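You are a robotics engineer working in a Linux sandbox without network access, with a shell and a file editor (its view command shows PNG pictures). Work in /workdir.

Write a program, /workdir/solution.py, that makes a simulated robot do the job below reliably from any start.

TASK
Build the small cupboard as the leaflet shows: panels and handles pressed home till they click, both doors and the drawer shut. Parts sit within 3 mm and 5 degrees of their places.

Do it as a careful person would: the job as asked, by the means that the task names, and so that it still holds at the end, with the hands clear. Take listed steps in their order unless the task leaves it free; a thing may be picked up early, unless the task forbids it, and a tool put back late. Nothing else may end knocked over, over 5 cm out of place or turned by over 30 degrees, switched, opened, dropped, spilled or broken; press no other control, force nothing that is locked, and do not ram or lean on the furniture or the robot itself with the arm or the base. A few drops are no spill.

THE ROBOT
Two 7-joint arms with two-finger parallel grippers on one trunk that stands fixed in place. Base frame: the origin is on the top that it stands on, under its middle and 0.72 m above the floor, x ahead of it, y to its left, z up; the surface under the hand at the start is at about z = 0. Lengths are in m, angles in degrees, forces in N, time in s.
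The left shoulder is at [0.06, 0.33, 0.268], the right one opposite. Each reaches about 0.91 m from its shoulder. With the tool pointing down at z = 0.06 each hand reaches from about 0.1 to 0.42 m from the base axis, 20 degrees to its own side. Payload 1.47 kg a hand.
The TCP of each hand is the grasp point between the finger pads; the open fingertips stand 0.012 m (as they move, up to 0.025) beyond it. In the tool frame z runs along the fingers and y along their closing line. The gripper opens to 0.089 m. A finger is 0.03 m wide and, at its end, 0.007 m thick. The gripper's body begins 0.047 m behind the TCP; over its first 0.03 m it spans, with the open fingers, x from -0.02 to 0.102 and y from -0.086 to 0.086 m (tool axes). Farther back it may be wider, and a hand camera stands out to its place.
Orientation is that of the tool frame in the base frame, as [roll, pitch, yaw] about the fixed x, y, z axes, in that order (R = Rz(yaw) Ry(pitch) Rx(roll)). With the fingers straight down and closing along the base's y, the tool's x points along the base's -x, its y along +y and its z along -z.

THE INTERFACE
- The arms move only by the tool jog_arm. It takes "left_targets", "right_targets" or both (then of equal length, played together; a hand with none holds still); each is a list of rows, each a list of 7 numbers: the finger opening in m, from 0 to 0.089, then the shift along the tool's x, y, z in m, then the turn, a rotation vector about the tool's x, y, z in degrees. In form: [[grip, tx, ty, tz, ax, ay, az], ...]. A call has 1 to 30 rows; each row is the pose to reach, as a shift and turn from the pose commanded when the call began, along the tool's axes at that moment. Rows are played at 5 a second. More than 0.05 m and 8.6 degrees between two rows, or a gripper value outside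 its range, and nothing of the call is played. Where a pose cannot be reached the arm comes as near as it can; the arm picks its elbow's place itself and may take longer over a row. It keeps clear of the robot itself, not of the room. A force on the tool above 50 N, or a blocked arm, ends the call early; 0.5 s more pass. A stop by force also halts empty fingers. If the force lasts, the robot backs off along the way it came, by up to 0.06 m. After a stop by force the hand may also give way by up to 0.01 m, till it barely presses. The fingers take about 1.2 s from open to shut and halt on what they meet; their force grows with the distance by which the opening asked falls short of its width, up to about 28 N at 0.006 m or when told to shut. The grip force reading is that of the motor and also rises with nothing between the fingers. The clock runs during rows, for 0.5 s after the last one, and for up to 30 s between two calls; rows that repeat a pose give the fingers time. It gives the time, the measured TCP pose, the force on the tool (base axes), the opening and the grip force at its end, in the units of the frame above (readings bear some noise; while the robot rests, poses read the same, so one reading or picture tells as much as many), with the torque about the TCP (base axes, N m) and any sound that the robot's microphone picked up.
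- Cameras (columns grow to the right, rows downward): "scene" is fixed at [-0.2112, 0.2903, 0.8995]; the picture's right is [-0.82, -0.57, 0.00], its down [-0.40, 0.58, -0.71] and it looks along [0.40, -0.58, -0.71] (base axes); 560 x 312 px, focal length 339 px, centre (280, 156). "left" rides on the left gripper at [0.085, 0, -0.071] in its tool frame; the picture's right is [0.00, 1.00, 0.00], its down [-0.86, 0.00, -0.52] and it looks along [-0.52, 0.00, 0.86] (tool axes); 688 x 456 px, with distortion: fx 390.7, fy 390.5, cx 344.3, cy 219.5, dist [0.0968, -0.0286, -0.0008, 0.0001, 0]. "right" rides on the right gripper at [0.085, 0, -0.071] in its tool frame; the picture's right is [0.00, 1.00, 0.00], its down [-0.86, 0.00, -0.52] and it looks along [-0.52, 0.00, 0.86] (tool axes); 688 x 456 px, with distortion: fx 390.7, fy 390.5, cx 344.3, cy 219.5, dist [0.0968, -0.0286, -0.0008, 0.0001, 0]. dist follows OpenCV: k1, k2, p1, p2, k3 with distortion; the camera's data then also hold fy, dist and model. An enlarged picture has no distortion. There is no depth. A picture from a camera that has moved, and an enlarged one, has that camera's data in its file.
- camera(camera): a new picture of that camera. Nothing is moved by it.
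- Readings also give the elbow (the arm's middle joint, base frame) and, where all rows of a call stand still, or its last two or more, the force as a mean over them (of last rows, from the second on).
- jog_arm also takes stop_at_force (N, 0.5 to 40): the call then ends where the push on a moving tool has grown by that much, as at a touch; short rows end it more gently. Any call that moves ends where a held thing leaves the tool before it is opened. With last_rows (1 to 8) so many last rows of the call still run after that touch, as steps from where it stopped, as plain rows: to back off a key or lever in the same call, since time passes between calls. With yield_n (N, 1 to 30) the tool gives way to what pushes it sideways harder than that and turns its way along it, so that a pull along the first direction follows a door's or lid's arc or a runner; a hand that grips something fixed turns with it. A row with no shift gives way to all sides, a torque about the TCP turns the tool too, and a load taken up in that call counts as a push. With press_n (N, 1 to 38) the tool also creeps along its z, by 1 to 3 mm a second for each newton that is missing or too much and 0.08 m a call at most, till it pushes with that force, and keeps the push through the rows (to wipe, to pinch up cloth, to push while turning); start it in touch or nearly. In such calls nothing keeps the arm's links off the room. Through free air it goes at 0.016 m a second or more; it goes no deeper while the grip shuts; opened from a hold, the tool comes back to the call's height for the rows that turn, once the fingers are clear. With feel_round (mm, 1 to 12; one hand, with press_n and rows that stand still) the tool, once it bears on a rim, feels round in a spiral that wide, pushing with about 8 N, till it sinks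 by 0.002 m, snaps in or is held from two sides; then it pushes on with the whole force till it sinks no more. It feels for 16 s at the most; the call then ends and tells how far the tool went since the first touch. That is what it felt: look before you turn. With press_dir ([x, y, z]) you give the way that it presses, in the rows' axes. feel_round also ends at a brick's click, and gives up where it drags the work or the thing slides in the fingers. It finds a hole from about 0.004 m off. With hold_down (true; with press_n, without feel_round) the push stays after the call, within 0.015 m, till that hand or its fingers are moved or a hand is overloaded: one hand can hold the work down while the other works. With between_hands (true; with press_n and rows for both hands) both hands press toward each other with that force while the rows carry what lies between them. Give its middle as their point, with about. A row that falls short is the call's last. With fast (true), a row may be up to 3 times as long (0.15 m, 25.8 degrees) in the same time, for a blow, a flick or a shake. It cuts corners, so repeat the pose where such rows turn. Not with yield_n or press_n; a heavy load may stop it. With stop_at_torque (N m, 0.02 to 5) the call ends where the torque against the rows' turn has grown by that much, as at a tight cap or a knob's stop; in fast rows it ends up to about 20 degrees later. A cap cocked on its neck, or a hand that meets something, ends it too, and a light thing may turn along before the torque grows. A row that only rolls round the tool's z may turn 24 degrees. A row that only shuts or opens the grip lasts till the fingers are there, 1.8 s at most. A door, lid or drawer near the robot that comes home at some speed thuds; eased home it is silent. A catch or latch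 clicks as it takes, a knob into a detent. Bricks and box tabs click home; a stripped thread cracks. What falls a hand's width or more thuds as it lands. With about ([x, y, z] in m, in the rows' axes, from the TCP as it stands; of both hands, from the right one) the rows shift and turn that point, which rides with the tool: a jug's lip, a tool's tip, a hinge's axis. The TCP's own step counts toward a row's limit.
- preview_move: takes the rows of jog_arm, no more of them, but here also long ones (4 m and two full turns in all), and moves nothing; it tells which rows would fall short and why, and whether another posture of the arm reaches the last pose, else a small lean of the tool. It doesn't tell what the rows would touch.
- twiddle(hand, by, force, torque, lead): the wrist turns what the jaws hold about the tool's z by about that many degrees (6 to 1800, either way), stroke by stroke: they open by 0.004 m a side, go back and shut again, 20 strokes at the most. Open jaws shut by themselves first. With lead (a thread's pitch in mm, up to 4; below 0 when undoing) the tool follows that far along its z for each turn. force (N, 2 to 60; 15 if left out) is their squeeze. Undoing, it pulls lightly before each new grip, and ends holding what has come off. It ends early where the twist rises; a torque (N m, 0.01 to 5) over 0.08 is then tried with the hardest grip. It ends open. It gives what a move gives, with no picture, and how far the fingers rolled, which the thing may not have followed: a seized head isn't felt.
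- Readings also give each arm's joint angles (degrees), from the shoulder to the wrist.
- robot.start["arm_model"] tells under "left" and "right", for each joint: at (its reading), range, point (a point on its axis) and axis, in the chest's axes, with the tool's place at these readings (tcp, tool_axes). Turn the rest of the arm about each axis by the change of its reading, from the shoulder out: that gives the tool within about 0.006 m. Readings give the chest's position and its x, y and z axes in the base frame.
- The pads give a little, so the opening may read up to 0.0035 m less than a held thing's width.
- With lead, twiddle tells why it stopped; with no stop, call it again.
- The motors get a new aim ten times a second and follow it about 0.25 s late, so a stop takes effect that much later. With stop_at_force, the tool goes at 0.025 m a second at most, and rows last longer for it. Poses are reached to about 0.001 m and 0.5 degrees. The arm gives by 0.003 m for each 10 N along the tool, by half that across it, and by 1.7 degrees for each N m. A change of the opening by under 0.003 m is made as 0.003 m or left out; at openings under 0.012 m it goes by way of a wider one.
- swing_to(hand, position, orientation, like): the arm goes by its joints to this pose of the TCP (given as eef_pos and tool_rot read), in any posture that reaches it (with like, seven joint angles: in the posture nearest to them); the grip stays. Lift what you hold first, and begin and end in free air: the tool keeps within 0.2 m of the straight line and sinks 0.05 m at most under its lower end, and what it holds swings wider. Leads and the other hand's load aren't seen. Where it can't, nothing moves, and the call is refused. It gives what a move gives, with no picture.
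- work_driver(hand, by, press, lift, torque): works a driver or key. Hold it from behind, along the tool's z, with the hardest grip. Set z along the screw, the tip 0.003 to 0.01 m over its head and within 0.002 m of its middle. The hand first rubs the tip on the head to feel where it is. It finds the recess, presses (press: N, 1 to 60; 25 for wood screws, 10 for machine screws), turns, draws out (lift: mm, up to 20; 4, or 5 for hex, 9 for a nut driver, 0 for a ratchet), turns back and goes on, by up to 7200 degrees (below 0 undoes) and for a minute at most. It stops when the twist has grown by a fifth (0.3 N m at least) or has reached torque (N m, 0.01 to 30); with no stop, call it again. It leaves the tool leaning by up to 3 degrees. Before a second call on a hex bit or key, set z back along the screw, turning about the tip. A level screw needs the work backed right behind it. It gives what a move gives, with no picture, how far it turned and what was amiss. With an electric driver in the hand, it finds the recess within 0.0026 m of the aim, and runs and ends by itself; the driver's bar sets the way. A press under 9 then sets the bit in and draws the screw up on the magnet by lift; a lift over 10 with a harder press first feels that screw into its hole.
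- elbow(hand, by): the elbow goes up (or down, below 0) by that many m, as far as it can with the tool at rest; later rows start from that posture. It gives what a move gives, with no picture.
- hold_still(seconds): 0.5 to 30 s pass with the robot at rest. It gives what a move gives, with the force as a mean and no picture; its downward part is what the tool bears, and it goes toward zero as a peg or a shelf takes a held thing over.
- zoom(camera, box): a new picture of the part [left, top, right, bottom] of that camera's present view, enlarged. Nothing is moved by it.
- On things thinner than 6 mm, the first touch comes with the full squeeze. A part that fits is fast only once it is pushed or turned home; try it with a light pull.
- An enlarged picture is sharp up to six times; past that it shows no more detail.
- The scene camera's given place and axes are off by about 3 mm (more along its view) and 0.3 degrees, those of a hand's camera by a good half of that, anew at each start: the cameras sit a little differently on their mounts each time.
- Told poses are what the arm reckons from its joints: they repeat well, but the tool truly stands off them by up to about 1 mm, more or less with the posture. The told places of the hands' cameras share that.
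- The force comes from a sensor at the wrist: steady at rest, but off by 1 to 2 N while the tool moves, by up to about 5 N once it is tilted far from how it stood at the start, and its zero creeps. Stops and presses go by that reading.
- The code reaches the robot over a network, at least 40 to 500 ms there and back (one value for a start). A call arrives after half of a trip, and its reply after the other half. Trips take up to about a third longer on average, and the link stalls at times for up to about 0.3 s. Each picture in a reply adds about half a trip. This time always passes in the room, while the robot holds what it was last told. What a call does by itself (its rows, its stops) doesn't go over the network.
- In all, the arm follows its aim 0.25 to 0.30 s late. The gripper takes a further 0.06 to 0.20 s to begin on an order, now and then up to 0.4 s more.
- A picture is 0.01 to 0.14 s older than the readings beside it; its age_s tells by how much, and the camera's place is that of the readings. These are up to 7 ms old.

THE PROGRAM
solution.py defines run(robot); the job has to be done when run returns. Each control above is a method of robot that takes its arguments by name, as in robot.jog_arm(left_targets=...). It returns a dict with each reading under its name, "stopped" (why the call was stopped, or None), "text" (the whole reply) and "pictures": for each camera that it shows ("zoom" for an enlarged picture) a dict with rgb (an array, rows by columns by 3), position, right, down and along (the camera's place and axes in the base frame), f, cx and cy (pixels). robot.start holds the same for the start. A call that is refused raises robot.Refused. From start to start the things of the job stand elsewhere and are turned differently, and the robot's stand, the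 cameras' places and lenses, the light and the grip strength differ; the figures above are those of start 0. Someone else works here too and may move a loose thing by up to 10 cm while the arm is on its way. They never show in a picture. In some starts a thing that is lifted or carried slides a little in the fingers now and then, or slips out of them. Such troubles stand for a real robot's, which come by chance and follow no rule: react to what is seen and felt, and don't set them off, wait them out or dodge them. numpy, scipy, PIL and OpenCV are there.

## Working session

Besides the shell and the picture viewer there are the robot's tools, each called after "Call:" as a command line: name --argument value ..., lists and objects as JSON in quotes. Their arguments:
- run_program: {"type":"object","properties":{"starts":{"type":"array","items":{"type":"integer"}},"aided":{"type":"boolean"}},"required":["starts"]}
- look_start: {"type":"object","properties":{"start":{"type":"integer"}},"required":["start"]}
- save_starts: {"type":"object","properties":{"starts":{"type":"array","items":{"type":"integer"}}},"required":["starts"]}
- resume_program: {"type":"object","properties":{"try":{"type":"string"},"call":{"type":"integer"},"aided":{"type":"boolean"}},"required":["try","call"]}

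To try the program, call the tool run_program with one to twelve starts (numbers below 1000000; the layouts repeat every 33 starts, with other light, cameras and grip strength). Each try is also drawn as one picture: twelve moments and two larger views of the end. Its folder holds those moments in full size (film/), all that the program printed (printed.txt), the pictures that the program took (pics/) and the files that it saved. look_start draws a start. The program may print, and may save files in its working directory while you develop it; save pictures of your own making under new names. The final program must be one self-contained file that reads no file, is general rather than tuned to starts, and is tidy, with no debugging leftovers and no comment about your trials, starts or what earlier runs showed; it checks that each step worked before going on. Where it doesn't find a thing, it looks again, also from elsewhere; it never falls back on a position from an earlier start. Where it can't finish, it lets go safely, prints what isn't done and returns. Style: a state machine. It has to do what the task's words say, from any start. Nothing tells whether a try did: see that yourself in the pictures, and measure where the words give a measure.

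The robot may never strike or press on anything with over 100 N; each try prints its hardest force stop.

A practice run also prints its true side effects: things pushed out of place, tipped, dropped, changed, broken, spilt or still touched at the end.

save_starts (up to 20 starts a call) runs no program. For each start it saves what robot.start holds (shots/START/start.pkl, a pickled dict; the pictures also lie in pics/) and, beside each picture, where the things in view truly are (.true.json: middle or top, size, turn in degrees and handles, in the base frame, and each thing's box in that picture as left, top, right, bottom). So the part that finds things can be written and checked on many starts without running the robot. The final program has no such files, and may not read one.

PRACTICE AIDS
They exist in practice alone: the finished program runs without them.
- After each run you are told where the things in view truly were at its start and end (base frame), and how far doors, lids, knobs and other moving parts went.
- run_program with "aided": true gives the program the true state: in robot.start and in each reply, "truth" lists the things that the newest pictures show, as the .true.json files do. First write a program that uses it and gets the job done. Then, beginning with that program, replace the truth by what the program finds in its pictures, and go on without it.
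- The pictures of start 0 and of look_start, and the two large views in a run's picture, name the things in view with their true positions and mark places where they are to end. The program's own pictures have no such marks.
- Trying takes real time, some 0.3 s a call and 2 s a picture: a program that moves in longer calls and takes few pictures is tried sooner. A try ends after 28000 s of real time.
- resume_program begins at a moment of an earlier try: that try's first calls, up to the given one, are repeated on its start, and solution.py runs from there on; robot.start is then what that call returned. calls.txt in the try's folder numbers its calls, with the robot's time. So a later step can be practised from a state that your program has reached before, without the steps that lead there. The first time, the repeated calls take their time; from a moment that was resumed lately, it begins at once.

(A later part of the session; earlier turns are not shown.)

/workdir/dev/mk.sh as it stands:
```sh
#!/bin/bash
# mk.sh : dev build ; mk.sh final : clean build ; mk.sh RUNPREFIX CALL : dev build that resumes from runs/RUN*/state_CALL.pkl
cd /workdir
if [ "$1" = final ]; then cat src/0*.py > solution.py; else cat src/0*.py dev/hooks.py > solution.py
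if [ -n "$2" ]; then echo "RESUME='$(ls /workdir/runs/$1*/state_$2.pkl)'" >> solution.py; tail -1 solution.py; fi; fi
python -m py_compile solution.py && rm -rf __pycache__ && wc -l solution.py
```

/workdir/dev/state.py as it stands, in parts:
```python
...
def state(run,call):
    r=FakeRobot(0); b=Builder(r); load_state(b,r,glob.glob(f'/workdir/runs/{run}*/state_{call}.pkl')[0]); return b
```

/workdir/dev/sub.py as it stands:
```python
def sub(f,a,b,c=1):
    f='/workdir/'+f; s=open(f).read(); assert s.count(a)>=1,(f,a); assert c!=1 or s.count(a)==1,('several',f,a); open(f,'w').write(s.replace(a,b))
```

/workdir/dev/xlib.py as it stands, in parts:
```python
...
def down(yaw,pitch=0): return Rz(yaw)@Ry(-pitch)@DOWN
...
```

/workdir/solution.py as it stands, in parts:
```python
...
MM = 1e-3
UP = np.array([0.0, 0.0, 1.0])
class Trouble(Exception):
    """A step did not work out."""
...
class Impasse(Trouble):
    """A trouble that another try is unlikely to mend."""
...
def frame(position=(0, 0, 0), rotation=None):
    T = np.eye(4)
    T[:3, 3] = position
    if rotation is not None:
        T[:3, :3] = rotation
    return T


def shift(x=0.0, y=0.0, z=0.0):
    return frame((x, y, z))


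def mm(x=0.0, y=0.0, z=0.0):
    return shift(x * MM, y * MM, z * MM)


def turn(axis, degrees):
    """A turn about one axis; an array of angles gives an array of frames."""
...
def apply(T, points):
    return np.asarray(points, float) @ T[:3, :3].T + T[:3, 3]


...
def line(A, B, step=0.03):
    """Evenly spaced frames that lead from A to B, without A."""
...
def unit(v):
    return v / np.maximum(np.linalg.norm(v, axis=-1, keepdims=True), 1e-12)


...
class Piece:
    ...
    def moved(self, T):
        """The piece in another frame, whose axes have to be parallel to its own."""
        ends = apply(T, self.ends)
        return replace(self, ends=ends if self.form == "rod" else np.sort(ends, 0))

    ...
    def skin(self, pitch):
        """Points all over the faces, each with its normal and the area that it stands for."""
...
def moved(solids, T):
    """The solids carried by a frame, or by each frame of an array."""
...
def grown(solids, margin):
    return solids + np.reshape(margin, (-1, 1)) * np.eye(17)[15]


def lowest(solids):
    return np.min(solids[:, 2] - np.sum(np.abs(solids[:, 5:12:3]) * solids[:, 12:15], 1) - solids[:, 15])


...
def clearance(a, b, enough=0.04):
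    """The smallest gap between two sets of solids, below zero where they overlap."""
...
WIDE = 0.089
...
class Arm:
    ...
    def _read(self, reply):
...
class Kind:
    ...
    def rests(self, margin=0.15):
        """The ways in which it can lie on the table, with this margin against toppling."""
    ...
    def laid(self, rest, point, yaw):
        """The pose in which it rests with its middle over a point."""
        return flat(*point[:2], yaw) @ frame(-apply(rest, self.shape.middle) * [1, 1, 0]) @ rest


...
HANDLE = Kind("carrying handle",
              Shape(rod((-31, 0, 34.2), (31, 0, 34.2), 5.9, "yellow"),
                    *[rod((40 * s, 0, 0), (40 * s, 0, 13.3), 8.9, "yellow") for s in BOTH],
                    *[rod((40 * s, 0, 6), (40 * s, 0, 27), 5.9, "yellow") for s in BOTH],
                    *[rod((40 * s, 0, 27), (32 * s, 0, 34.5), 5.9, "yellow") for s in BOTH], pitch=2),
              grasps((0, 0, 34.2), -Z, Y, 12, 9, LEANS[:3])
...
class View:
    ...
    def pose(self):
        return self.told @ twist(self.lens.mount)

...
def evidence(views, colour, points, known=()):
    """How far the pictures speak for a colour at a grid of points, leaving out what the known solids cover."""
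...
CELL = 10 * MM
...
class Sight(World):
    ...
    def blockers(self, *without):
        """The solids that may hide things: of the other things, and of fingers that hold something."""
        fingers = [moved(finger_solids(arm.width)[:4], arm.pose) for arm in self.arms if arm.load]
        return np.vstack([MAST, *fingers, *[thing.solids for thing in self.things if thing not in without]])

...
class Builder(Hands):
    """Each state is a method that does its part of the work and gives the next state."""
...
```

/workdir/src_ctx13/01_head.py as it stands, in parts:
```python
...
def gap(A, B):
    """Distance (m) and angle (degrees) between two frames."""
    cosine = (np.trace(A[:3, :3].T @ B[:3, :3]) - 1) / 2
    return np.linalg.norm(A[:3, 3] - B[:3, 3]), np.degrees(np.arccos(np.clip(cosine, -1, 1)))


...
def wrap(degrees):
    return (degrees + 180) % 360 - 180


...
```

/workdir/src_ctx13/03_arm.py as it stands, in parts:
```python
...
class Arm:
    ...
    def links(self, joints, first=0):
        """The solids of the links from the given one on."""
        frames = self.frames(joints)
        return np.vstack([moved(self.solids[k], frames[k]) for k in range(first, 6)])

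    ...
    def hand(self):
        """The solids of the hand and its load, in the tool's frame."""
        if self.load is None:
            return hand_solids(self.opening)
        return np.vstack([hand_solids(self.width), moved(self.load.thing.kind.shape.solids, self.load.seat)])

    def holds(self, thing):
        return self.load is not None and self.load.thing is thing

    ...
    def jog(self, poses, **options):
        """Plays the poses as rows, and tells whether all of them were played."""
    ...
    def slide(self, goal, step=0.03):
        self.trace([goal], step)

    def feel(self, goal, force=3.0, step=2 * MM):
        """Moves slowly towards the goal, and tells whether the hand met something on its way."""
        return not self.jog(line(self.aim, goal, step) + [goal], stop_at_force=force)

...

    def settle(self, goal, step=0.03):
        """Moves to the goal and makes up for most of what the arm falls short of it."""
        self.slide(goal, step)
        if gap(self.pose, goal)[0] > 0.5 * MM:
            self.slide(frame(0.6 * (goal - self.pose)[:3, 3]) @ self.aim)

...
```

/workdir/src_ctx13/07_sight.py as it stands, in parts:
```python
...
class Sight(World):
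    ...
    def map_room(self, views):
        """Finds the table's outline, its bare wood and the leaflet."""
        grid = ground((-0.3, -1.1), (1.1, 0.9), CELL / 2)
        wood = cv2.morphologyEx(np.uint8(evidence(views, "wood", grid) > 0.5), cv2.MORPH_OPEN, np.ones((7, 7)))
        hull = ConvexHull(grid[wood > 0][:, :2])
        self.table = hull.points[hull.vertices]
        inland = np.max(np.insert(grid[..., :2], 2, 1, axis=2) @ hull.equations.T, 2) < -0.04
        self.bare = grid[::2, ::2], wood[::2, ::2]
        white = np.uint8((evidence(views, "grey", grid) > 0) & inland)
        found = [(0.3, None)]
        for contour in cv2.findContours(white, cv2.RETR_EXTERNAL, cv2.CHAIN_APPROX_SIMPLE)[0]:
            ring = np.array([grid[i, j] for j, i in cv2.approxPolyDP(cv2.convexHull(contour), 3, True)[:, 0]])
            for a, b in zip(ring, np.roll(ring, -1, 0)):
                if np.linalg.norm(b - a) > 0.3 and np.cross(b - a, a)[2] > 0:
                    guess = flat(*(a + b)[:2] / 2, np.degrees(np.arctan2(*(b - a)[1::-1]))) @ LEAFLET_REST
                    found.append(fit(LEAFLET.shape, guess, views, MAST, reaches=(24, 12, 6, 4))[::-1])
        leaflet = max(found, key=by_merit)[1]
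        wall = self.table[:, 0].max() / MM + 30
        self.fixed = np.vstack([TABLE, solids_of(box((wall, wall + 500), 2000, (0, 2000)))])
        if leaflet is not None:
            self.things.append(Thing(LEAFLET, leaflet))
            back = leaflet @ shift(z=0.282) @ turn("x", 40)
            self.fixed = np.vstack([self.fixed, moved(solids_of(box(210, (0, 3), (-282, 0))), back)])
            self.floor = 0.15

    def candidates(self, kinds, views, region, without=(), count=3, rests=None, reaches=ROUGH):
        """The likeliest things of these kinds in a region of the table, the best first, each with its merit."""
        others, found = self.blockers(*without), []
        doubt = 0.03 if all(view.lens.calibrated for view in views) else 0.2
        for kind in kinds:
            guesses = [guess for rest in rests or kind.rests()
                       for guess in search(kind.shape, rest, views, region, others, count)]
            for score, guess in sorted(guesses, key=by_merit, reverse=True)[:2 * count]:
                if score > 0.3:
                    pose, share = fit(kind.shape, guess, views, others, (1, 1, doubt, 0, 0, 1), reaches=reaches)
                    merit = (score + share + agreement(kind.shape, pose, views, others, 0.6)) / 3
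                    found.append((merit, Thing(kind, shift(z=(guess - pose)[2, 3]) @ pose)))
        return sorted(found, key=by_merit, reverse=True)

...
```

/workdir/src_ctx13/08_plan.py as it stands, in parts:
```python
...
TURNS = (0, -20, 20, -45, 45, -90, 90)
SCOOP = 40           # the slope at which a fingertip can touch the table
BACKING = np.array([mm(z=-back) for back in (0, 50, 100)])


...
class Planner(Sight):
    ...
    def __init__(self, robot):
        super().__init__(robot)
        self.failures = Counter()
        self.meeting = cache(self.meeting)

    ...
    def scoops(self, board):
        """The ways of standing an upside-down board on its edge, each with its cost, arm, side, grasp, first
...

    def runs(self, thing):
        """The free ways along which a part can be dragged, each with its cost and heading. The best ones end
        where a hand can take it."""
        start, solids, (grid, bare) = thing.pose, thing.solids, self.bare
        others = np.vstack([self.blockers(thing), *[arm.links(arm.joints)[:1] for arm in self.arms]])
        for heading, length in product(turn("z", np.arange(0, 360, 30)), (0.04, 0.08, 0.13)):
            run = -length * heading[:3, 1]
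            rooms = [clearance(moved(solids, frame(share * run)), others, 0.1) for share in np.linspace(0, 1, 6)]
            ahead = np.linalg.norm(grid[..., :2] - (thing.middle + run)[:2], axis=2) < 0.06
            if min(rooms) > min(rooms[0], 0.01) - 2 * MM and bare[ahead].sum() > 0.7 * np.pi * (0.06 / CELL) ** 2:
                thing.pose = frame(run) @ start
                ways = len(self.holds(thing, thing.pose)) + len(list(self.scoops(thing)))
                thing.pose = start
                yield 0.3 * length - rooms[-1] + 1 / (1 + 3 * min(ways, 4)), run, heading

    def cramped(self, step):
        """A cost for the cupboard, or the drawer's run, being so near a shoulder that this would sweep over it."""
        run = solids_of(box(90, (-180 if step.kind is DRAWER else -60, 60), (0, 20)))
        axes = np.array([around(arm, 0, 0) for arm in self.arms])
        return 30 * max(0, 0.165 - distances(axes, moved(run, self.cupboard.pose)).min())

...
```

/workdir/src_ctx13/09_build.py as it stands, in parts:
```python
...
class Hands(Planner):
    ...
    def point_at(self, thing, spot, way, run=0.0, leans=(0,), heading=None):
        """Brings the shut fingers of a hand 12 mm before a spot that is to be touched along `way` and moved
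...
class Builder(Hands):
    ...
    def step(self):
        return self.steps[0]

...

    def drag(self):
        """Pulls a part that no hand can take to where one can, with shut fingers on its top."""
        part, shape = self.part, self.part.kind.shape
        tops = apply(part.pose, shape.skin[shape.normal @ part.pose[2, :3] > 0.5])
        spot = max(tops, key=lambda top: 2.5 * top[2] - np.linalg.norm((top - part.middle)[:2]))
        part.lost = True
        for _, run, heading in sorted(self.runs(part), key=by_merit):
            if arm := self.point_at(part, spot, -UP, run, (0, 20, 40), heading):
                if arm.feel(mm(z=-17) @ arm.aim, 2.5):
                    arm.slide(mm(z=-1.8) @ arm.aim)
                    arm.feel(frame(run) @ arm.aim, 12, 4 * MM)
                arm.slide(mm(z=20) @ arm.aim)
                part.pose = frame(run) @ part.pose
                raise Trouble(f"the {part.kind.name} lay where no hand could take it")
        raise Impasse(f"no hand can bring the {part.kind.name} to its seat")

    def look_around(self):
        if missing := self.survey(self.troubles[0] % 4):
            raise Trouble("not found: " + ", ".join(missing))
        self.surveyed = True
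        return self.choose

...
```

View /workdir/dev/m.png

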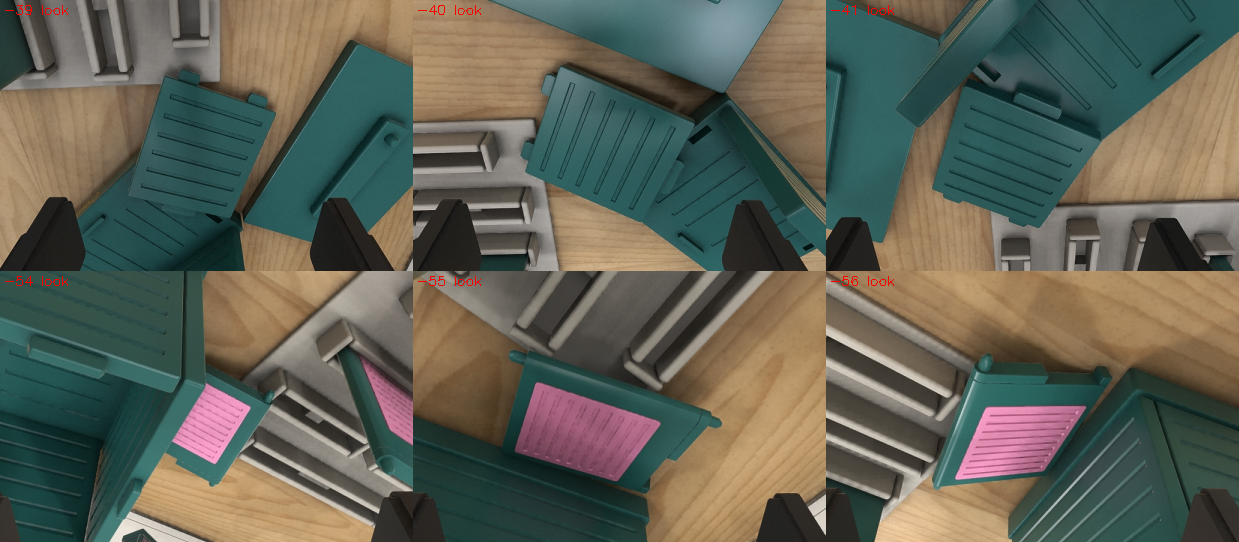

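```bash
cd /workdir && python - <<'E'
exec(open('dev/sub.py').read())
s=open('src/08_plan.py').read()
a=s.index('    def runs(self, thing):'); b=s.index('    def cramped(self, step):')
s=s[:a]+'''    def runs(self, thing):
        """The ways along which a part can be dragged, each with its cost and yaw. The best ones rub on nothing
        and end where a hand can take it."""
        start, solids, (grid, bare) = thing.pose, thing.solids, self.bare
        others = np.vstack([self.blockers(thing), *[grown(arm.links(arm.joints)[:1], FOOT) for arm in self.arms]])
        for yaw, length in product(range(0, 360, 15), (0.04, 0.08, 0.13)):
            run = -length * turn("z", yaw)[:3, 1]
            rooms = [clearance(moved(solids, frame(share * run)), others, 0.1) for share in np.linspace(0, 1, 6)]
            rub = max(0, min(rooms[0], 0.01) - min(rooms))
            ahead = np.linalg.norm(grid[..., :2] - (thing.middle + run)[:2], axis=2) < 0.06
            if rub < 0.015 and bare[ahead].sum() > 0.6 * np.pi * (0.06 / CELL) ** 2:
                thing.pose = frame(run) @ start
                ways = len(self.holds(thing, thing.pose)) + len(list(self.scoops(thing)))
                thing.pose = start
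                tried = sum(self.failures[thing, (yaw + near) % 360] for near in (-15, 0, 15))
                yield 0.3 * length - rooms[-1] + 60 * rub + 1 / (1 + 3 * min(ways, 4)) + 0.3 * tried, run, yaw

'''+s[b:]
s=s.replace('''SCOOP = 40           # the slope at which a fingertip can touch the table
''','''SCOOP = 40           # the slope at which a fingertip can touch the table
FOOT = 13 * MM       # how far an arm's foot stands out from its column
''')
open('src/08_plan.py','w').write(s)
s=open('src/09_build.py').read()
a=s.index('    def drag(self):'); b=s.index('    def look_around(self):')
s=s[:a]+'''    def drag(self):
        """Pulls a part that no hand can take to where one can. The shut fingers bear on its top, or come down
        behind a narrow one."""
        part, shape, spots = self.part, self.part.kind.shape, []
        tops = apply(part.pose, shape.skin[shape.normal @ part.pose[2, :3] > 0.5])
        for top in sorted(tops, key=lambda top: np.linalg.norm((top - part.middle)[:2]) - 1.5 * top[2]):
            if len(spots) < 4 and all(np.linalg.norm(top - spot) > 0.02 for spot in spots):
                spots.append(top)
        part.lost = True
        for (_, run, yaw), spot in product(sorted(self.runs(part), key=by_merit), spots):
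            if arm := self.point_at(part, spot - 7 * MM * unit(run), -UP, run, (0, 20, 40), turn("z", yaw)):
                self.failures[part, yaw] += 1
                arm.feel(shift(z=-lowest(moved(arm.hand(), arm.aim)) - 2 * MM) @ arm.aim, 2.5)
                arm.wipe(run)
                arm.slide(mm(z=20) @ arm.aim)
                part.pose = frame(run) @ part.pose
                raise Trouble(f"the {part.kind.name} lay where no hand could take it")
        raise Impasse(f"no hand can bring the {part.kind.name} to its seat")

'''+s[b:]
open('src/09_build.py','w').write(s)
sub('src/03_arm.py','''    def settle(self, goal, step=0.03):''','''    def wipe(self, run, force=6.0):
        """Moves by `run` while pressing down."""
        self.jog(line(self.aim, frame(run) @ self.aim, 4.5 * MM), press_n=force,
                 press_dir=(-self.aim[2, :3]).tolist(), stop_at_force=2.5 * force)
        self.aim = self.pose

    def settle(self, goal, step=0.03):''')
E
cat > dev/t52.py <<'E'
# t52.py RUN CALL.. : drag offers
exec(open('/workdir/dev/state.py').read())
def offers(b,part):
    t=time.time(); R=sorted(b.runs(part),key=by_merit); print(len(R),'runs %.1fs'%(time.time()-t),[('%.2f'%c,int(np.linalg.norm(r)*1000+.5),y) for c,r,y in R[:6]])
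    b.part=part; b.spread=lambda *a:0
    def travel(arm,goal,like=None):
        f=sys._getframe(2).f_locals; print('  ->',arm.side,'yaw',f['yaw'],np.int32(f['run']*1000),'spot',np.int32(f['spot']*1000),'tool z',goal[:3,2].round(2),'%.1fs'%(time.time()-t)); 1/0
    b.travel=travel
    try: b.drag()
    except ZeroDivisionError: pass
    except Trouble as e: print('  ',e,'%.1fs'%(time.time()-t))
if __name__=='__main__':
  for run,call in zip(sys.argv[1::2],sys.argv[2::2]):
    b=state(run,call); part=min([t for t in b.things if t.kind is b.step.kind],key=lambda t:t.pocket is not None)
    if part.kind is HANDLE: part.pose=HANDLE.laid(HANDLE.rests()[0],(.103,-.415),29+180*(apply(HANDLE.laid(HANDLE.rests()[0],(0,0),29),(0,0,34))[1]>0))
    print(run,call,part.kind.name,np.int32(part.middle*1000)); offers(b,part)
E
dev/mk.sh final >/dev/null; head -3 dev/lg.py; python dev/t52.py 038_start333 160 038_start333 191 038_start358 275 040_start442 676 040_start442 368; cp old/final_039.py solution.py
```

```text
exec(open('/workdir/dev/dv.py').read())
KINDS={k.name:k for k in list(globals().values()) if isinstance(k,Kind)}
def d6(T): return '%s %s'%(T[:3,3]*1000,np.degrees(rotation_vector(T)))
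038_start333 160 tall side [ 337 -268   20]
41 runs 2.5s [('0.16', 40, 120), ('0.36', 40, 135), ('0.49', 40, 270), ('0.51', 40, 195), ('0.51', 130, 135), ('0.54', 40, 255)]
  -> right yaw 120 [34 19  0] spot [ 336 -271   25] tool z [-0.3  -0.17 -0.94] 5.2s
038_start333 191 tall side [ 342 -265   19]
48 runs 3.0s [('0.37', 40, 120), ('0.42', 40, 270), ('0.44', 40, 135), ('0.60', 40, 195), ('0.66', 40, 255), ('0.69', 40, 210)]
  -> right yaw 120 [34 19  0] spot [ 341 -268   25] tool z [-0.3  -0.17 -0.94] 6.0s
038_start358 275 left door [395  70  19]
18 runs 1.1s [('1.02', 40, 105), ('1.02', 80, 105), ('1.11', 40, 285), ('1.20', 40, 90), ('1.20', 40, 270), ('1.21', 40, 120)]
  -> right yaw 105 [38 10  0] spot [391  94  33] tool z [-0. -0. -1.] 2.4s
040_start442 676 carrying handle [ 103 -415    7]
37 runs 2.2s [('0.01', 80, 30), ('0.01', 80, 15), ('0.01', 80, 45), ('0.02', 130, 60), ('0.02', 130, 75), ('0.02', 80, 0)]
  -> right yaw 30 [ 39 -69   0] spot [ 109 -422    9] tool z [-0.32  0.56 -0.77] 4.6s
040_start442 368 door handle [ 328 -177    9]
46 runs 7.1s [('0.03', 80, 90), ('0.03', 80, 105), ('0.04', 130, 105), ('0.04', 40, 75), ('0.04', 40, 60), ('0.05', 80, 120)]
  -> right yaw 90 [80  0  0] spot [ 328 -176   18] tool z [-0.64  0.   -0.77] 14.3s
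```

```bash
cd /workdir && python - <<'E'
exec(open('dev/sub.py').read())
sub('src/08_plan.py','''                tried = sum(self.failures[thing, (yaw + near) % 360] for near in (-15, 0, 15))
                yield 0.3 * length - rooms[-1] + 60 * rub + 1 / (1 + 3 * min(ways, 4)) + 0.3 * tried, run, yaw
''','''                tried = sum(gap(start, pose)[0] < 0.015 and abs(wrap(yaw - old)) < 20 for pose, old in self.dragged)
                gain = 1 / (1 + 3 * min(ways, 4)) + (0.3 if ways else -1) * length - rooms[-1]
                yield gain + 60 * rub + 0.4 * tried, run, yaw
''')
sub('src/08_plan.py','''        self.failures = Counter()
''','''        self.failures, self.dragged = Counter(), []
''')
sub('src/08_plan.py','''gap(start, pose)[0] < 0.015 and abs(wrap(yaw - old)) < 20 for pose, old in self.dragged)''','''np.linalg.norm(thing.middle - place) < 0.015 and abs(wrap(yaw - way)) < 20
                            for place, way in self.dragged)''')
sub('src/08_plan.py','''                gain = 1 / (1 + 3 * min(ways, 4)) + (0.3 if ways else -1) * length - rooms[-1]
                yield gain + 60''','''                cost = 1 / (1 + 3 * min(ways, 4)) + (0.3 if ways else -1) * length - rooms[-1]
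                yield cost + 60''')
sub('src/09_build.py','''                self.failures[part, yaw] += 1
''','''                self.dragged.append((part.middle, yaw))
''')
E
python dev/t52.py 038_start358 275; awk '$2>835 && $2<960' runs/039_start442/calls.txt | awk '{printf "%s:%s:%s ", $1,$2,$4}'
```

```text
038_start358 275 left door [395  70  19]
18 runs 1.2s [('0.92', 80, 105), ('0.97', 40, 105), ('1.06', 40, 285), ('1.14', 40, 90), ('1.15', 40, 270), ('1.15', 40, 120)]
  -> right yaw 105 [77 20  0] spot [391  94  33] tool z [-0. -0. -1.] 2.6s
417:835.7:jog_arm 418:837.5:jog_arm 419:839.6:jog_arm 420:841.7:jog_arm 421:842.8:jog_arm 422:845.0:jog_arm 423:846.9:jog_arm 424:848.7:jog_arm 425:850.9:swing_to 426:851.1:zoom 427:864.2:jog_arm 428:866.6:swing_to 429:868.8:swing_to 430:871.1:swing_to 431:873.5:swing_to 432:875.7:swing_to 433:877.0:jog_arm 434:877.2:zoom 435:878.8:jog_arm 436:881.3:jog_arm 437:883.0:jog_arm 438:884.7:jog_arm 439:885.8:jog_arm 440:898.4:jog_arm 441:902.9:swing_to 442:904.2:jog_arm 443:904.4:zoom 444:908.8:jog_arm 445:910.1:jog_arm 446:912.1:swing_to 447:914.2:jog_arm 448:915.4:jog_arm 449:916.5:jog_arm 450:918.8:jog_arm 451:919.9:jog_arm 452:924.8:jog_arm 453:925.9:jog_arm 454:928.1:jog_arm 455:930.5:jog_arm 456:931.6:jog_arm 457:935.0:swing_to 458:935.2:zoom 459:937.1:swing_to 460:937.2:zoom 461:939.2:swing_to 462:939.3:zoom 463:944.4:swing_to 464:946.6:swing_to 465:946.7:zoom 466:948.5:swing_to 467:950.1:swing_to 468:951.4:jog_arm 469:951.6:zoom 470:953.0:jog_arm 471:954.6:swing_to 472:956.1:swing_to 473:957.7:jog_arm 474:957.9:zoom 
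```

```bash
cd /workdir && cat > dev/foreign.txt <<'E'
_init2=Builder.__init__
def init2(s,robot):
    _init2(s,robot)
    for a in s.arms: a._read(robot.start); a.aim=a.pose; a.opening=min(a.width,WIDE)
    s.cupboard.lost=True; min([t for t in s.things if t.kind is s.step.kind],key=lambda t:t.pocket is not None).lost=True
Builder.__init__=init2
E
dev/mk.sh 040_start442 676 && cat dev/foreign.txt >> solution.py && echo "PATIENCE=4; STOP={0:13}" >> solution.py
```

```text
RESUME='/workdir/runs/040_start442/state_676.pkl'
2736 solution.py
```

Call:
resume_program --try "039_start442" --call 442 --aided true

```text
start 442: the program ran to its end; ended at 1222 s after 146 calls; force stops 0; side effects: none; picture: runs/041_start442/film.png
truly, at the start (base frame, m): small cupboard plinth middle [0.244, 0.103, 0.014], turned -164.0 degrees; left small pink door middle [0.379, 0.434, 0.065], turned -95.0 degrees; right small pink door middle [0.368, 0.311, 0.065], turned -95.0 degrees; small drawer middle [0.472, -0.32, 0.027], turned -153.0 degrees; tall back panel middle [0.483, 0.363, 0.066], turned -95.0 degrees; tall side panel middle [0.434, 0.429, 0.066], turned 175.0 degrees; tall side panel middle [0.423, 0.306, 0.066], turned 175.0 degrees; door handle middle [0.146, -0.235, 0.009], turned -3.0 degrees; door handle middle [0.176, -0.292, 0.009], turned -73.0 degrees; small cupboard shelf middle [0.233, -0.108, 0.015], turned 159.0 degrees; low back panel middle [0.319, 0.378, 0.044], turned -95.0 degrees; low side panel middle [0.27, 0.445, 0.044], turned 175.0 degrees; low side panel middle [0.258, 0.321, 0.044], turned 175.0 degrees; small cupboard top middle [0.434, 0.043, 0.016], turned 93.0 degrees; packing insert middle [0.374,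 0.373, 0.014], turned -95.0 degrees; small cupboard leaflet middle [0.665, 0.051, 0.133], turned -92.0 degrees
truly, at the end (base frame, m): small cupboard plinth middle [0.24, 0.107, 0.014], turned -164.0 degrees; small drawer middle [0.472, -0.32, 0.027], turned -153.0 degrees; tall back panel middle [0.255, 0.058, 0.072], turned -164.0 degrees; tall side panel middle [0.161, 0.085, 0.072], turned 16.0 degrees; tall side panel middle [0.319, 0.13, 0.072], turned 16.0 degrees; small cupboard shelf middle [0.24, 0.107, 0.137], turned -164.0 degrees; low back panel middle [0.255, 0.058, 0.171], turned -164.0 degrees; low side panel middle [0.161, 0.085, 0.171], turned 17.0 degrees; small cupboard top middle [0.24, 0.107, 0.214], turned -164.0 degrees; carrying handle middle [0.24, 0.107, 0.243], turned 16.0 degrees
in 1 troubles 1 Not done: drawer calls 822 clock 1222 real 429 cpu 44 views 23
```

```bash
cd /workdir && cp old/final_039.py solution.py; cat $(ls -d runs/041*)/out.txt | cut -c1-200 | head -120
```

```text
  v2 pinpoint carrying handle [ 71.6   9.4 -70.5] [ 1.8 -1.5  0.6] q0.85
  v2 seek carrying handle 87.7 -395.7 11.1 y-149.3 t95.9 q0.86
  v5 pinpoint carrying handle [-0.   0.6  1. ] [-0.3  1.1 -0.8] q0.93
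  v5 seek carrying handle 88.3 -396.5 10.4 y-150.3 t96.2 q0.93
  v5 lying carrying handle 88.3 -396.5 10.7 y-150.5 t98.1 q0.92
  confirm carrying handle True 88.3 -396.5 10.7 y-150.5 t98.1 False err [-0.7  0.3] -0.5 tilt 98/97
  v8 pinpoint cupboard [ 3.9 -1.1  0. ] [0.  0.  0.2] q0.90
  v8 seek cupboard 240.5 108.0 0.0 y-163.9 t0.0 q0.90
  v11 pinpoint cupboard [-0.2 -0.7  0. ] [0.  0.  0.2] q0.76
  v11 seek cupboard 240.4 108.7 0.0 y-163.7 t0.0 q0.76
  confirm cupboard True 240.4 108.7 0.0 y-163.7 t0.0 False err [-0.9 -1.6] 0.3
  v12 l observe cupboard [-0.3  0.1  0. ] [0.  0.  0.1] q0.95 err [-1.2 -1.4] 0.4 
   truth: cup [0.8 1.7] 0.4 | top [  0.  -0. 214.] y0 t0
#726 t1010 NOPLAN here 0
   #727 r drag z300.0 F[-0.4 -0.2 -0.5] w0.0  
   #728 l drag z362.7 F[-0.2  0.2  0.3] w88.8  
   #729 l drag z331.1 F[-0.3  0.4  0.2] w88.8  
   #730 l drag z299.6 F[-0.1  0.2  0.2] w88.8  
   #731 r drag z232.4 F[-0.7 -0.1 -0.4] w0.0  
   #732 r drag z195.0 F[-0.4 -0.3 -0.4] w0.0  
   #733 r drag z44.7 F[-0.4 -0.3 -0.3] w0.0  
   #734 r drag z44.8 F[-0.4 -0.2 -0.3] w0.0  
   #735 r drag z33.9 F[-0.4 -0.2 -0.1] w0.0 row 8: F 
   #736 r drag z27.6 F[-0.5 -0.1 -0.4] w0.0  
   #737 r drag z47.7 F[-0.6 -0.1 -0.7] w0.0  
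Trouble: the carrying handle lay where no hand could take it.
  v15 pinpoint carrying handle [ 1.8 16.7 -7.2] [45.7 -2.5 -0.6] q0.17
  v15 seek carrying handle 139.7 -486.3 9.8 y30.1 t95.4 q0.87
  v18 pinpoint carrying handle [ 0.6 -1.1 -0.3] [-2.3  0.  -0.3] q0.86
  v18 seek carrying handle 140.4 -486.1 10.9 y30.1 t97.7 q0.86
  v18 lying carrying handle 140.3 -486.1 10.7 y30.1 t98.1 q0.86
  confirm carrying handle True 140.3 -486.1 10.7 y30.1 t98.1 False err [0.8 0. ] 0.1 tilt 98/97
  v19 l observe cupboard [ 0. -0.  0.] [0.  0.  0.1] q0.94 err [-1.2 -1.5] 0.5 
   truth: cup [0.7 1.8] 0.5 | top [  0.  -0. 214.] y0 t0
#763 t1095 PLAN carrying handle right g12 cost 6.3 final False q [ 17 -25 -60 172 130 -29 -24] -> [ -2  40  30 142 -85 -78 -90]
  v20 r observe carrying handle [-0.5 -0.   0.1] [0.  0.1 0. ] q0.88 err [ 0.3 -0. ] 0.0 tilt 98/97 
   #783 r put_down z258.7 F[-0.8 -0.1 -0.3] w11.9  
   #784 r put_down z244.6 F[-0.6  0.1  0.8] w11.9 row 10: F 
#786 t1152 PLAN carrying handle left g3 cost 0.1 final True q [ 53 -29   0 138   0  70  70] -> [ 50 -38   0 142   0  75  67]
  v21 l observe carrying handle [0.9 2.3 0. ] [0.  0.  0.1] q0.93 err [1.6 0.2] 0.6 
   #802 l sound z287.6 F[-0.2  0.5  0.1] w11.9  
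   #803 l sound z281.3 F[-0.4  0.4  0.7] w11.9 row 6: F 
      sounded -0.0 applied 0.0
   #808 l lower z278.2 F[ 0.8 -1.4 -0.5] w11.9 row 7: F 
      h4.9 (0.0 0.0)
   #809 l lower z274.4 F[-0.5 -0.6  1.5] w11.9 row 6: F 
      h1.1 (0.0 0.0)
   #810 l press z274.3 F[-0.8  0.4  4.8] w11.9  
   #811 l press z274.2 F[-0.1  0.4  9.4] w11.9  
   #812 l press z274.0 F[-0.5  0.2 14.4] w11.9  
   #813 l press z273.2 F[ 0.7 -2.4 15.7] w11.9  snap
   #814 l press z273.2 F[-0.5  0.2  3.1] w11.9  
The carrying handle is in.
  v22 l observe cupboard [-0.3  0.7  0. ] [ 0.   0.  -0.2] q0.85 err [-1.5 -0.8] 0.2 
   truth: cup [1.2 1.2] 0.2 | carrying  [  0.  -0. 243.] y-180 t0
Not done: drawer
END calls 822 clock 1222 real 429 cpu 44 views 23
```

```bash
cd /workdir && python - <<'E'
exec(open('dev/sub.py').read())
sub('src/08_plan.py','''            ahead = np.linalg.norm(grid[..., :2] - (thing.middle + run)[:2], axis=2) < 0.06
            if rub < 0.015 and bare[ahead].sum() > 0.6 * np.pi * (0.06 / CELL) ** 2:
''','''            ahead = np.linalg.norm(grid[..., :2] - (thing.middle + run)[:2], axis=2) < 0.06
            inland = self.inland(thing.middle + run) > min(0.08, self.inland(thing.middle))
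            if rub < 0.015 and inland and bare[ahead].mean() > 0.6:
''')
sub('src/07_sight.py','''        hull = ConvexHull(grid[wood > 0][:, :2])
        self.table = hull.points[hull.vertices]
        inland = np.max(np.insert(grid[..., :2], 2, 1, axis=2) @ hull.equations.T, 2) < -0.04
        self.bare = grid[::2, ::2], wood[::2, ::2]
        white = np.uint8((evidence(views, "grey", grid) > 0) & inland)
''','''        hull = ConvexHull(grid[wood > 0][:, :2])
        self.table = hull.points[hull.vertices]
        self.bare = grid[::2, ::2], wood[::2, ::2]
        white = np.uint8((evidence(views, "grey", grid) > 0) & (self.inland(grid) > 0.04))
''')
sub('src/07_sight.py','''    def candidates(self, kinds''','''    def inland(self, points):
        """How far points are from the table's edge."""
        edges = ConvexHull(self.table).equations
        return -np.max(points[..., :2] @ edges[:, :2].T + edges[:, 2], -1)

    def candidates(self, kinds''')
E
python dev/t52.py 038_start333 160 038_start358 275 040_start442 676; dev/mk.sh 038_start358 275; echo "PATIENCE=8; STOP={0:4}" >> solution.py
```

```text
038_start333 160 tall side [ 337 -268   20]
41 runs 1.8s [('0.16', 40, 120), ('0.36', 40, 135), ('0.49', 40, 270), ('0.51', 40, 195), ('0.51', 130, 135), ('0.54', 40, 255)]
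  -> right yaw 120 [34 19  0] spot [ 336 -271   25] tool z [-0.3  -0.17 -0.94] 3.5s
038_start358 275 left door [395  70  19]
18 runs 0.8s [('0.92', 80, 105), ('0.97', 40, 105), ('1.06', 40, 285), ('1.14', 40, 90), ('1.15', 40, 270), ('1.15', 40, 120)]
  -> right yaw 105 [77 20  0] spot [391  94  33] tool z [-0. -0. -1.] 1.7s
040_start442 676 carrying handle [ 103 -415    7]
11 runs 0.6s [('0.03', 130, 90), ('0.05', 80, 90), ('0.07', 80, 105), ('0.07', 130, 105), ('0.10', 130, 120), ('0.13', 40, 90)]
  -> right yaw 90 [130   0   0] spot [ 109 -422    9] tool z [-0.64  0.   -0.77] 1.4s
RESUME='/workdir/runs/038_start358/state_275.pkl'
2741 solution.py
```

Call:
resume_program --try "038_start358" --call 275 --aided true

```text
start 358: the program ran to its end; ended at 1151 s after 208 calls; force stops 0; side effects: none; picture: runs/042_start358/film.png
truly, at the start (base frame, m): small cupboard plinth middle [0.382, -0.036, 0.014], turned 8.0 degrees; left small pink door middle [0.299, 0.277, 0.065], turned -95.0 degrees; right small pink door middle [0.289, 0.154, 0.065], turned -95.0 degrees; small drawer middle [0.426, -0.479, 0.027], turned 87.0 degrees; tall back panel middle [0.403, 0.206, 0.066], turned -95.0 degrees; tall side panel middle [0.354, 0.273, 0.066], turned 175.0 degrees; tall side panel middle [0.343, 0.149, 0.066], turned 175.0 degrees; door handle middle [0.22, -0.067, 0.009], turned -167.0 degrees; door handle middle [0.141, -0.406, 0.009], turned 134.0 degrees; small cupboard shelf middle [0.216, -0.21, 0.015], turned 15.0 degrees; low back panel middle [0.239, 0.22, 0.044], turned -95.0 degrees; low side panel middle [0.189, 0.287, 0.044], turned 175.0 degrees; low side panel middle [0.179, 0.163, 0.044], turned 175.0 degrees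; small cupboard top middle [0.419, -0.263, 0.016], turned -94.0 degrees; carrying handle middle [0.275, -0.387, 0.008], turned 101.0 degrees; small cupboard leaflet middle [0.651, 0.076, 0.133], turned -95.0 degrees
truly, at the end (base frame, m): small cupboard plinth middle [0.407, -0.063, 0.014], turned 9.0 degrees; left small pink door middle [0.372, -0.123, 0.071], turned 8.0 degrees; right small pink door middle [0.288, 0.155, 0.065], turned -95.0 degrees; small drawer middle [0.426, -0.479, 0.027], turned 87.0 degrees; tall back panel middle [0.399, -0.012, 0.072], turned -171.0 degrees; tall side panel middle [0.488, -0.051, 0.072], turned -171.0 degrees; tall side panel middle [0.326, -0.076, 0.072], turned 9.0 degrees; door handle middle [0.22, -0.067, 0.009], turned -167.0 degrees; door handle middle [0.141, -0.406, 0.009], turned 134.0 degrees; small cupboard shelf middle [0.216, -0.21, 0.015], turned 15.0 degrees; low side panel middle [0.189, 0.288, 0.044], turned 175.0 degrees; small cupboard top middle [0.419, -0.263, 0.016], turned -94.0 degrees; carrying handle middle [0.275, -0.387, 0.008], turned 101.0 degrees
in 1 troubles 3 Not done: right door, door handle, door handle, shelf, low back, low side, low side, top,  calls 482 clock 1151 real 805 cpu 84 views 35
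```

```bash
cd /workdir; cat $(ls -d runs/042*)/out.txt | grep -v "pinpoint\|seek\|lying\|^      " | cut -c1-200 | head -100;  dev/mk.sh 038_start333 160; echo "PATIENCE=8; STOP={0:2}" >> solution.py
```

```text
  confirm left door True 350.4 58.9 19.3 y-77.2 t89.7 False err [ 1.7 -1.3] -0.2 tilt 90/90
  v6 r observe cupboard [-0.2 -0.   0. ] [ 0.  0. -0.] q0.90 err [ 2.7 -1.9] 0.5 
   truth: cup [ 3.  -1.5] 0.5 | left pink [ 29. 106.  19.] y-85 t90 | tall side [81.9  0.6 72. ] y-179 t0 | tall side [-81.9  -0.6  72. ] y0 t0
#295 t690 NOPLAN here 0
   #296 r drag z282.8 F[ 0.   0.1 -0.1] w0.0  
   #297 r drag z194.9 F[ 0.1  0.1 -0.3] w0.0  
   #298 r drag z70.4 F[ 0.1  0.1 -0.3] w0.0  
   #299 r drag z70.6 F[ 0.1  0.1 -0.3] w0.0  
   #300 r drag z70.5 F[ 0.1  0.1 -0.3] w0.0  
   #301 r drag z59.0 F[ 0.  -0.3  0.7] w0.0 row 8: F 
   #302 r drag z37.3 F[-1.3 -0.7  4.8] w0.0  
   #303 r drag z54.2 F[ 0.2  0.2 -0.1] w0.0  
Trouble: the left door lay where no hand could take it.
  confirm left door True 399.1 66.8 10.9 y-77.6 t92.5 False err [ 2.2 -1. ] 0.4 tilt 93/93
  v13 r observe cupboard [ 0.3 -0.8  0. ] [ 0.   0.  -0.1] q0.91 err [ 3.  -2.7] 0.4 
   truth: cup [ 3.4 -2.2] 0.4 | tall side [81.9  0.6 72. ] y-179 t0 | tall side [-81.9  -0.6  72. ] y0 t0
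#325 t757 PLAN cupboard right g3 cost 0.1 final False q [ 47   8   0 127   0  44  38] -> [ 42   8   0 127   0  44  34]
  v14 r observe cupboard [0.1 0.9 0. ] [ 0.   0.  -0.1] q1.00 err [ 3.1 -1.8] 0.3 
   #335 r put_down z113.6 F[ 0.   0.1 -4.7] w10.1 row 6: F 
#337 t788 PLAN left door right g39 cost 18.9 final False q [  40   56    0   65   13   82 -157] -> [  66   21    0  125   10   56 -166]
  v15 r observe left door [-0.2  0.  -0.5] [0. 0. 0.] q0.86 err [ 2.1 -1. ] 0.3 tilt 93/93 
   #348 r put_down z183.4 F[ 0.7 -0.4  0.7] w71.3 row 6: the held thing left the tool; the commanded pose is now the mea thud
Trouble: the left door slipped out of the fingers.
  confirm left door True 394.7 61.8 10.7 y-71.9 t92.7 False err [2.9 0.2] 0.1 tilt 93/93
  v22 r observe cupboard [ 0.2 -0.5  0. ] [ 0.   0.  -0.1] q0.89 err [ 3.1 -2.5] 0.3 
   truth: cup [ 3.5 -2. ] 0.3 | tall side [81.9  0.6 72. ] y-180 t0 | tall side [-81.9  -0.6  72. ] y0 t0
#371 t865 PLAN left door left g39 cost 18.8 final False q [  24   33    0  106   19   63 -149] -> [-18  24   0 121  -8  58 167]
  v23 l observe left door [-1.7  0.2 -2.6] [-0.  -0.2 -0. ] q0.99 err [1.  0.4] 0.4 tilt 93/93 
   #384 l slide z57.9 F[-0.2  0.2  0.1] w59.5 row 6: the held thing left the tool; the commanded pose is now the mea 
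Trouble: the left door slipped out of the fingers.
  confirm left door True 393.7 61.5 11.0 y-71.9 t92.7 False err [ 2.2 -0. ] 0.1 tilt 93/93
  v30 l observe cupboard [-2.5  1.8  0. ] [0.  0.  0.2] q0.89 err [ 0.7 -0.7] 0.5 
   truth: cup [ 0.8 -0.6] 0.5 | tall side [81.9  0.6 72. ] y-180 t0 | tall side [-81.9  -0.6  72. ] y0 t0
#417 t982 PLAN left door left g39 cost 19.1 final False q [  24   33    0  106   19   63 -149] -> [ 82  11   0 142 -27  45 150]
  v31 l observe left door [-1.7  0.1 -2.5] [-0.  -0.2 -0. ] q0.98 err [0.3 0.1] 0.3 tilt 93/93 
   REFUSED swing_to it found no way there; nothing moved [ 85  -9   0 135 -19  72 139] [ 37   0  18 105   2  95 -42] ['run', 'lay_over', 'put_down', 'travel', '<genexpr>']
   #430 l put_down z33.7 F[-0.4 -0.2 -0.5] w84.0  
   #431 l put_down z23.4 F[-0.6 -0.4 -0.4] w84.0 row 7: F 
#433 t1032 PLAN left door right g31 cost 8.1 final False q [ 70  11   0 145   0  23  25] -> [ 33 -24   0 139  36  51 103] THEN g3
  v32 r observe left door [-3.  -0.  -2.2] [ 0.   0.9 -0. ] q0.92 err [-2.3 -0.2] 0.1 tilt 90/90 
  v33 l observe left door [-2.2 -2.8 -0.9] [-3.5 -0.  -0. ] q0.78 err [-0.9 -1.5] -0.2 tilt 60/60 
   #467 l sound z131.7 F[-0.1 -0.2 -0.1] w10.1  
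   #468 l sound z123.8 F[-0.2 -0.3 -0.4] w10.1  
   #469 l sound z114.8 F[0.2 0.2 1.8] w10.1  
   #473 l lower z106.4 F[-0.2 -0.3  0.2] w10.1 row 11: F 
The left door is in.
  v34 l observe cupboard [ 0.2 -0.4  0. ] [0.  0.  0.4] q0.89 err [-0.1 -0.9] -0.1 
  v34 check cupboard [ 0.2 -0.3  0.2] [ 0.   0.  -0.4] q0.81
   truth: cup [ 0.  -0.9] -0.1 | left pink [-44.  -53.8  71. ] y-1 t0
Not done: right door, door handle, door handle, shelf, low back, low side, low side, top, carrying handle, drawer
END calls 482 clock 1151 real 805 cpu 84 views 35
RESUME='/workdir/runs/038_start333/state_160.pkl'
2741 solution.py
```

Call:
resume_program --try "038_start333" --call 160 --aided true

```text
start 333: the program ran to its end; ended at 795 s after 153 calls; force stops 0; side effects: none; picture: runs/043_start333/film.png
truly, at the start (base frame, m): small cupboard plinth middle [0.232, -0.326, 0.014], turned 163.0 degrees; left small pink door middle [0.228, -0.026, 0.065], turned -90.0 degrees; right small pink door middle [0.229, -0.15, 0.065], turned -90.0 degrees; small drawer middle [0.501, -0.671, 0.027], turned -19.0 degrees; tall back panel middle [0.338, -0.087, 0.066], turned -90.0 degrees; tall side panel middle [0.283, -0.026, 0.066], turned -180.0 degrees; tall side panel middle [0.284, -0.15, 0.066], turned -180.0 degrees; door handle middle [0.486, -0.454, 0.009], turned 118.0 degrees; door handle middle [0.323, -0.491, 0.009], turned -81.0 degrees; small cupboard shelf middle [0.101, -0.553, 0.015], turned -13.0 degrees; low back panel middle [0.173, -0.088, 0.044], turned -90.0 degrees; low side panel middle [0.118, -0.026, 0.044], turned -180.0 degrees; low side panel middle [0.119, -0.15, 0.044], turned -180.0 degrees; small cupboard top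 middle [0.464, -0.296, 0.016], turned 68.0 degrees; carrying handle middle [0.276, -0.718, 0.008], turned 39.0 degrees; small cupboard leaflet middle [0.662, -0.3, 0.133], turned -90.0 degrees
truly, at the end (base frame, m): small cupboard plinth middle [0.249, -0.422, 0.014], turned -136.0 degrees; left small pink door middle [0.228, -0.026, 0.065], turned -90.0 degrees; right small pink door middle [0.229, -0.15, 0.065], turned -90.0 degrees; small drawer middle [0.501, -0.671, 0.027], turned -19.0 degrees; tall back panel middle [0.286, -0.459, 0.072], turned -136.0 degrees; tall side panel middle [0.283, -0.025, 0.066], turned -180.0 degrees; tall side panel middle [0.308, -0.365, 0.072], turned -136.0 degrees; door handle middle [0.486, -0.454, 0.009], turned 118.0 degrees; door handle middle [0.323, -0.491, 0.009], turned -81.0 degrees; small cupboard shelf middle [0.101, -0.553, 0.015], turned -13.0 degrees; low back panel middle [0.173, -0.088, 0.044], turned -90.0 degrees; low side panel middle [0.118, -0.026, 0.044], turned -180.0 degrees; low side panel middle [0.119, -0.15, 0.044], turned -180.0 degrees; small cupboard top middle [0.47, -0.29, 0.016], turned 66.0 degrees; carrying handle middle [0.276, -0.718, 0.008], turned 39.0 degrees
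in 1 troubles 2 Not done: tall side, left door, right door, door handle, door handle, shelf, low back, low calls 313 clock 794 real 563 cpu 61 views 21
```

```bash
cd /workdir && cp old/final_039.py solution.py; cat $(ls -d runs/043*)/out.txt | grep -v "pinpoint\|seek\|lying\|^      " | cut -c1-200 | head -100
```

```text
#160 t0 NOPLAN here 0
   #161 r drag z294.3 F[-0.2  0.6  0.3] w0.0  
   #162 r drag z191.6 F[1.2 0.1 0.2] w0.0  
   #163 r drag z66.5 F[1.  0.2 0.4] w0.0  
   #164 r drag z66.3 F[1.  0.  0.3] w0.0  
   #165 r drag z66.3 F[1.  0.  0.2] w0.0  
   #166 r drag z56.6 F[1.1 0.2 0.9] w0.0 row 7: F 
   #167 r drag z48.8 F[ 0.  -1.9  5.6] w0.0  
   #168 r drag z67.3 F[ 0.9 -0.4  0.2] w0.0  
Trouble: the tall side lay where no hand could take it.
  confirm tall side True 368.8 -215.9 9.1 y157.0 t79.3 False err [-0.7  0.7] 25.0 tilt 79/79
  v6 r observe cupboard [ 0.1 -0.3  0. ] [-0.  -0.  -0.1] q0.95 err [-0.7  0.9] 0.1 
   truth: cup [ 1.2 -0.2] 0.1 | tall back [-0.9 52.3 72. ] y0 t0
#190 t484 NOPLAN here 0
   #191 r drag z294.3 F[-0.1  0.5  0.1] w0.0  
   #192 r drag z188.7 F[ 1.3 -0.4  0.4] w0.0  
   #193 r drag z64.2 F[ 1.  -0.1  0.5] w0.0  
   #194 r drag z64.4 F[ 0.8 -0.1  0.4] w0.0  
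   #195 r drag z53.7 F[ 1.1 -0.1  0.6] w0.0 row 7: F 
   #196 r drag z46.9 F[ 0.8  0.2 -0.1] w0.0  
   #197 r drag z67.4 F[ 1.  -0.2  0.6] w0.0  
Trouble: the tall side lay where no hand could take it.
  confirm tall side True 385.5 -198.3 10.9 y-21.3 t93.1 False err [0.6 0.3] -22.3 tilt 93/93
  v13 r observe cupboard [ 0.1  0.1 -0. ] [-0. -0. -0.] q0.97 err [-0.7  1. ] 0.1 
   truth: cup [ 1.2 -0.3] 0.1 | tall back [-0.9 52.3 72. ] y0 t0
#219 t551 PLAN cupboard right g0 cost 1.5 final False q [-17 -32   0 166   0  45 -61] -> [ 12 -64 -45 173 -43  69 -56]
  v14 r observe cupboard [-0.6  0.4 -0. ] [-0. -0. -0.] q0.99 err [-1.3  1.4] 0.1 
   #228 r put_down z112.5 F[-0.3  0.3 -2.7] w10.1 row 6: F 
#230 t584 PLAN cupboard right g0 cost 1.2 final False q [ 12 -64 -45 173 -43  69 -56] -> [-29 -33   0 167   0  45 -73]
  v15 r observe cupboard [-0.5  1.5 -0. ] [-0.  -0.  -0.2] q0.99 err [-0.9  0.5] -0.1 
   #240 r put_down z113.5 F[ 0.   0.1 -3.5] w10.1 row 6: F 
#242 t613 PLAN tall side right g26 cost 16.8 final False q [  3  -7   0 166   9  20 -73] -> [ 56  31   0 108   0  39  11]
  v16 r observe tall side [ 0.9 -0.  -0.9] [-0.   0.1 -0. ] q1.00 err [1.6 0.2] -21.2 tilt 93/93 
   #257 r put_down z40.5 F[-0.4  0.2 -0.5] w30.0  
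   #258 r put_down z26.4 F[-0.3  0.4  0.5] w30.0 row 10: F 
#260 t661 PLAN tall side left g28 cost 8.4 final False q [ 12   8   0 146   0  25  57] -> [ 28 -22   0 136  34  62  98] THEN g3
  v17 r observe cupboard [ 0.4  1.6 -0. ] [0.  0.  0.1] q0.94 err [-0.4  1.4] 0.2 
#265 t675 PLAN tall side left g28 cost 8.2 final False q [ 12   8   0 146   0  25  57] -> [ 28 -22   0 136  34  62  98] THEN g3
  v18 l observe tall side [-2.9  0.  -0.7] [0.  1.6 0. ] q0.91 err [-0.3  0. ] -0.4 tilt 90/90 
  v19 r observe tall side [ 1.4 -0.7  1.3] [ 0.5 -0.  -0. ] q0.75 err [ 1.2 -0.5] 6.5 tilt 60/60 
   #296 r sound z135.0 F[-0.3  0.4  0.1] w10.1  
   #297 r sound z127.2 F[-0.5  0.4 -0.2] w10.1  
   #298 r sound z121.4 F[0.2 0.4 0.2] w10.1 row 5: F 
   #302 r lower z114.6 F[-0.4  0.5  1.3] w10.1 row 9: F 
   #303 r press z114.5 F[-0.5  1.4  4.7] w10.1  
   #304 r press z113.3 F[ 1.2 -1.3  8.1] w10.1  snap
   #305 r press z113.3 F[-0.6  0.2  3. ] w10.1  
The tall side is in.
  v20 r observe cupboard [ 0.1  0.1 -0. ] [0.  0.  0.1] q0.89 err [-0.3  1.5] 0.3 
   truth: cup [ 1.2 -0.9] 0.3 | tall side [-82.  -0.  72.] y0 t0
Not done: tall side, left door, right door, door handle, door handle, shelf, low back, low side, low side, top, carrying handle, drawer
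END calls 313 clock 794 real 563 cpu 61 views 21
```

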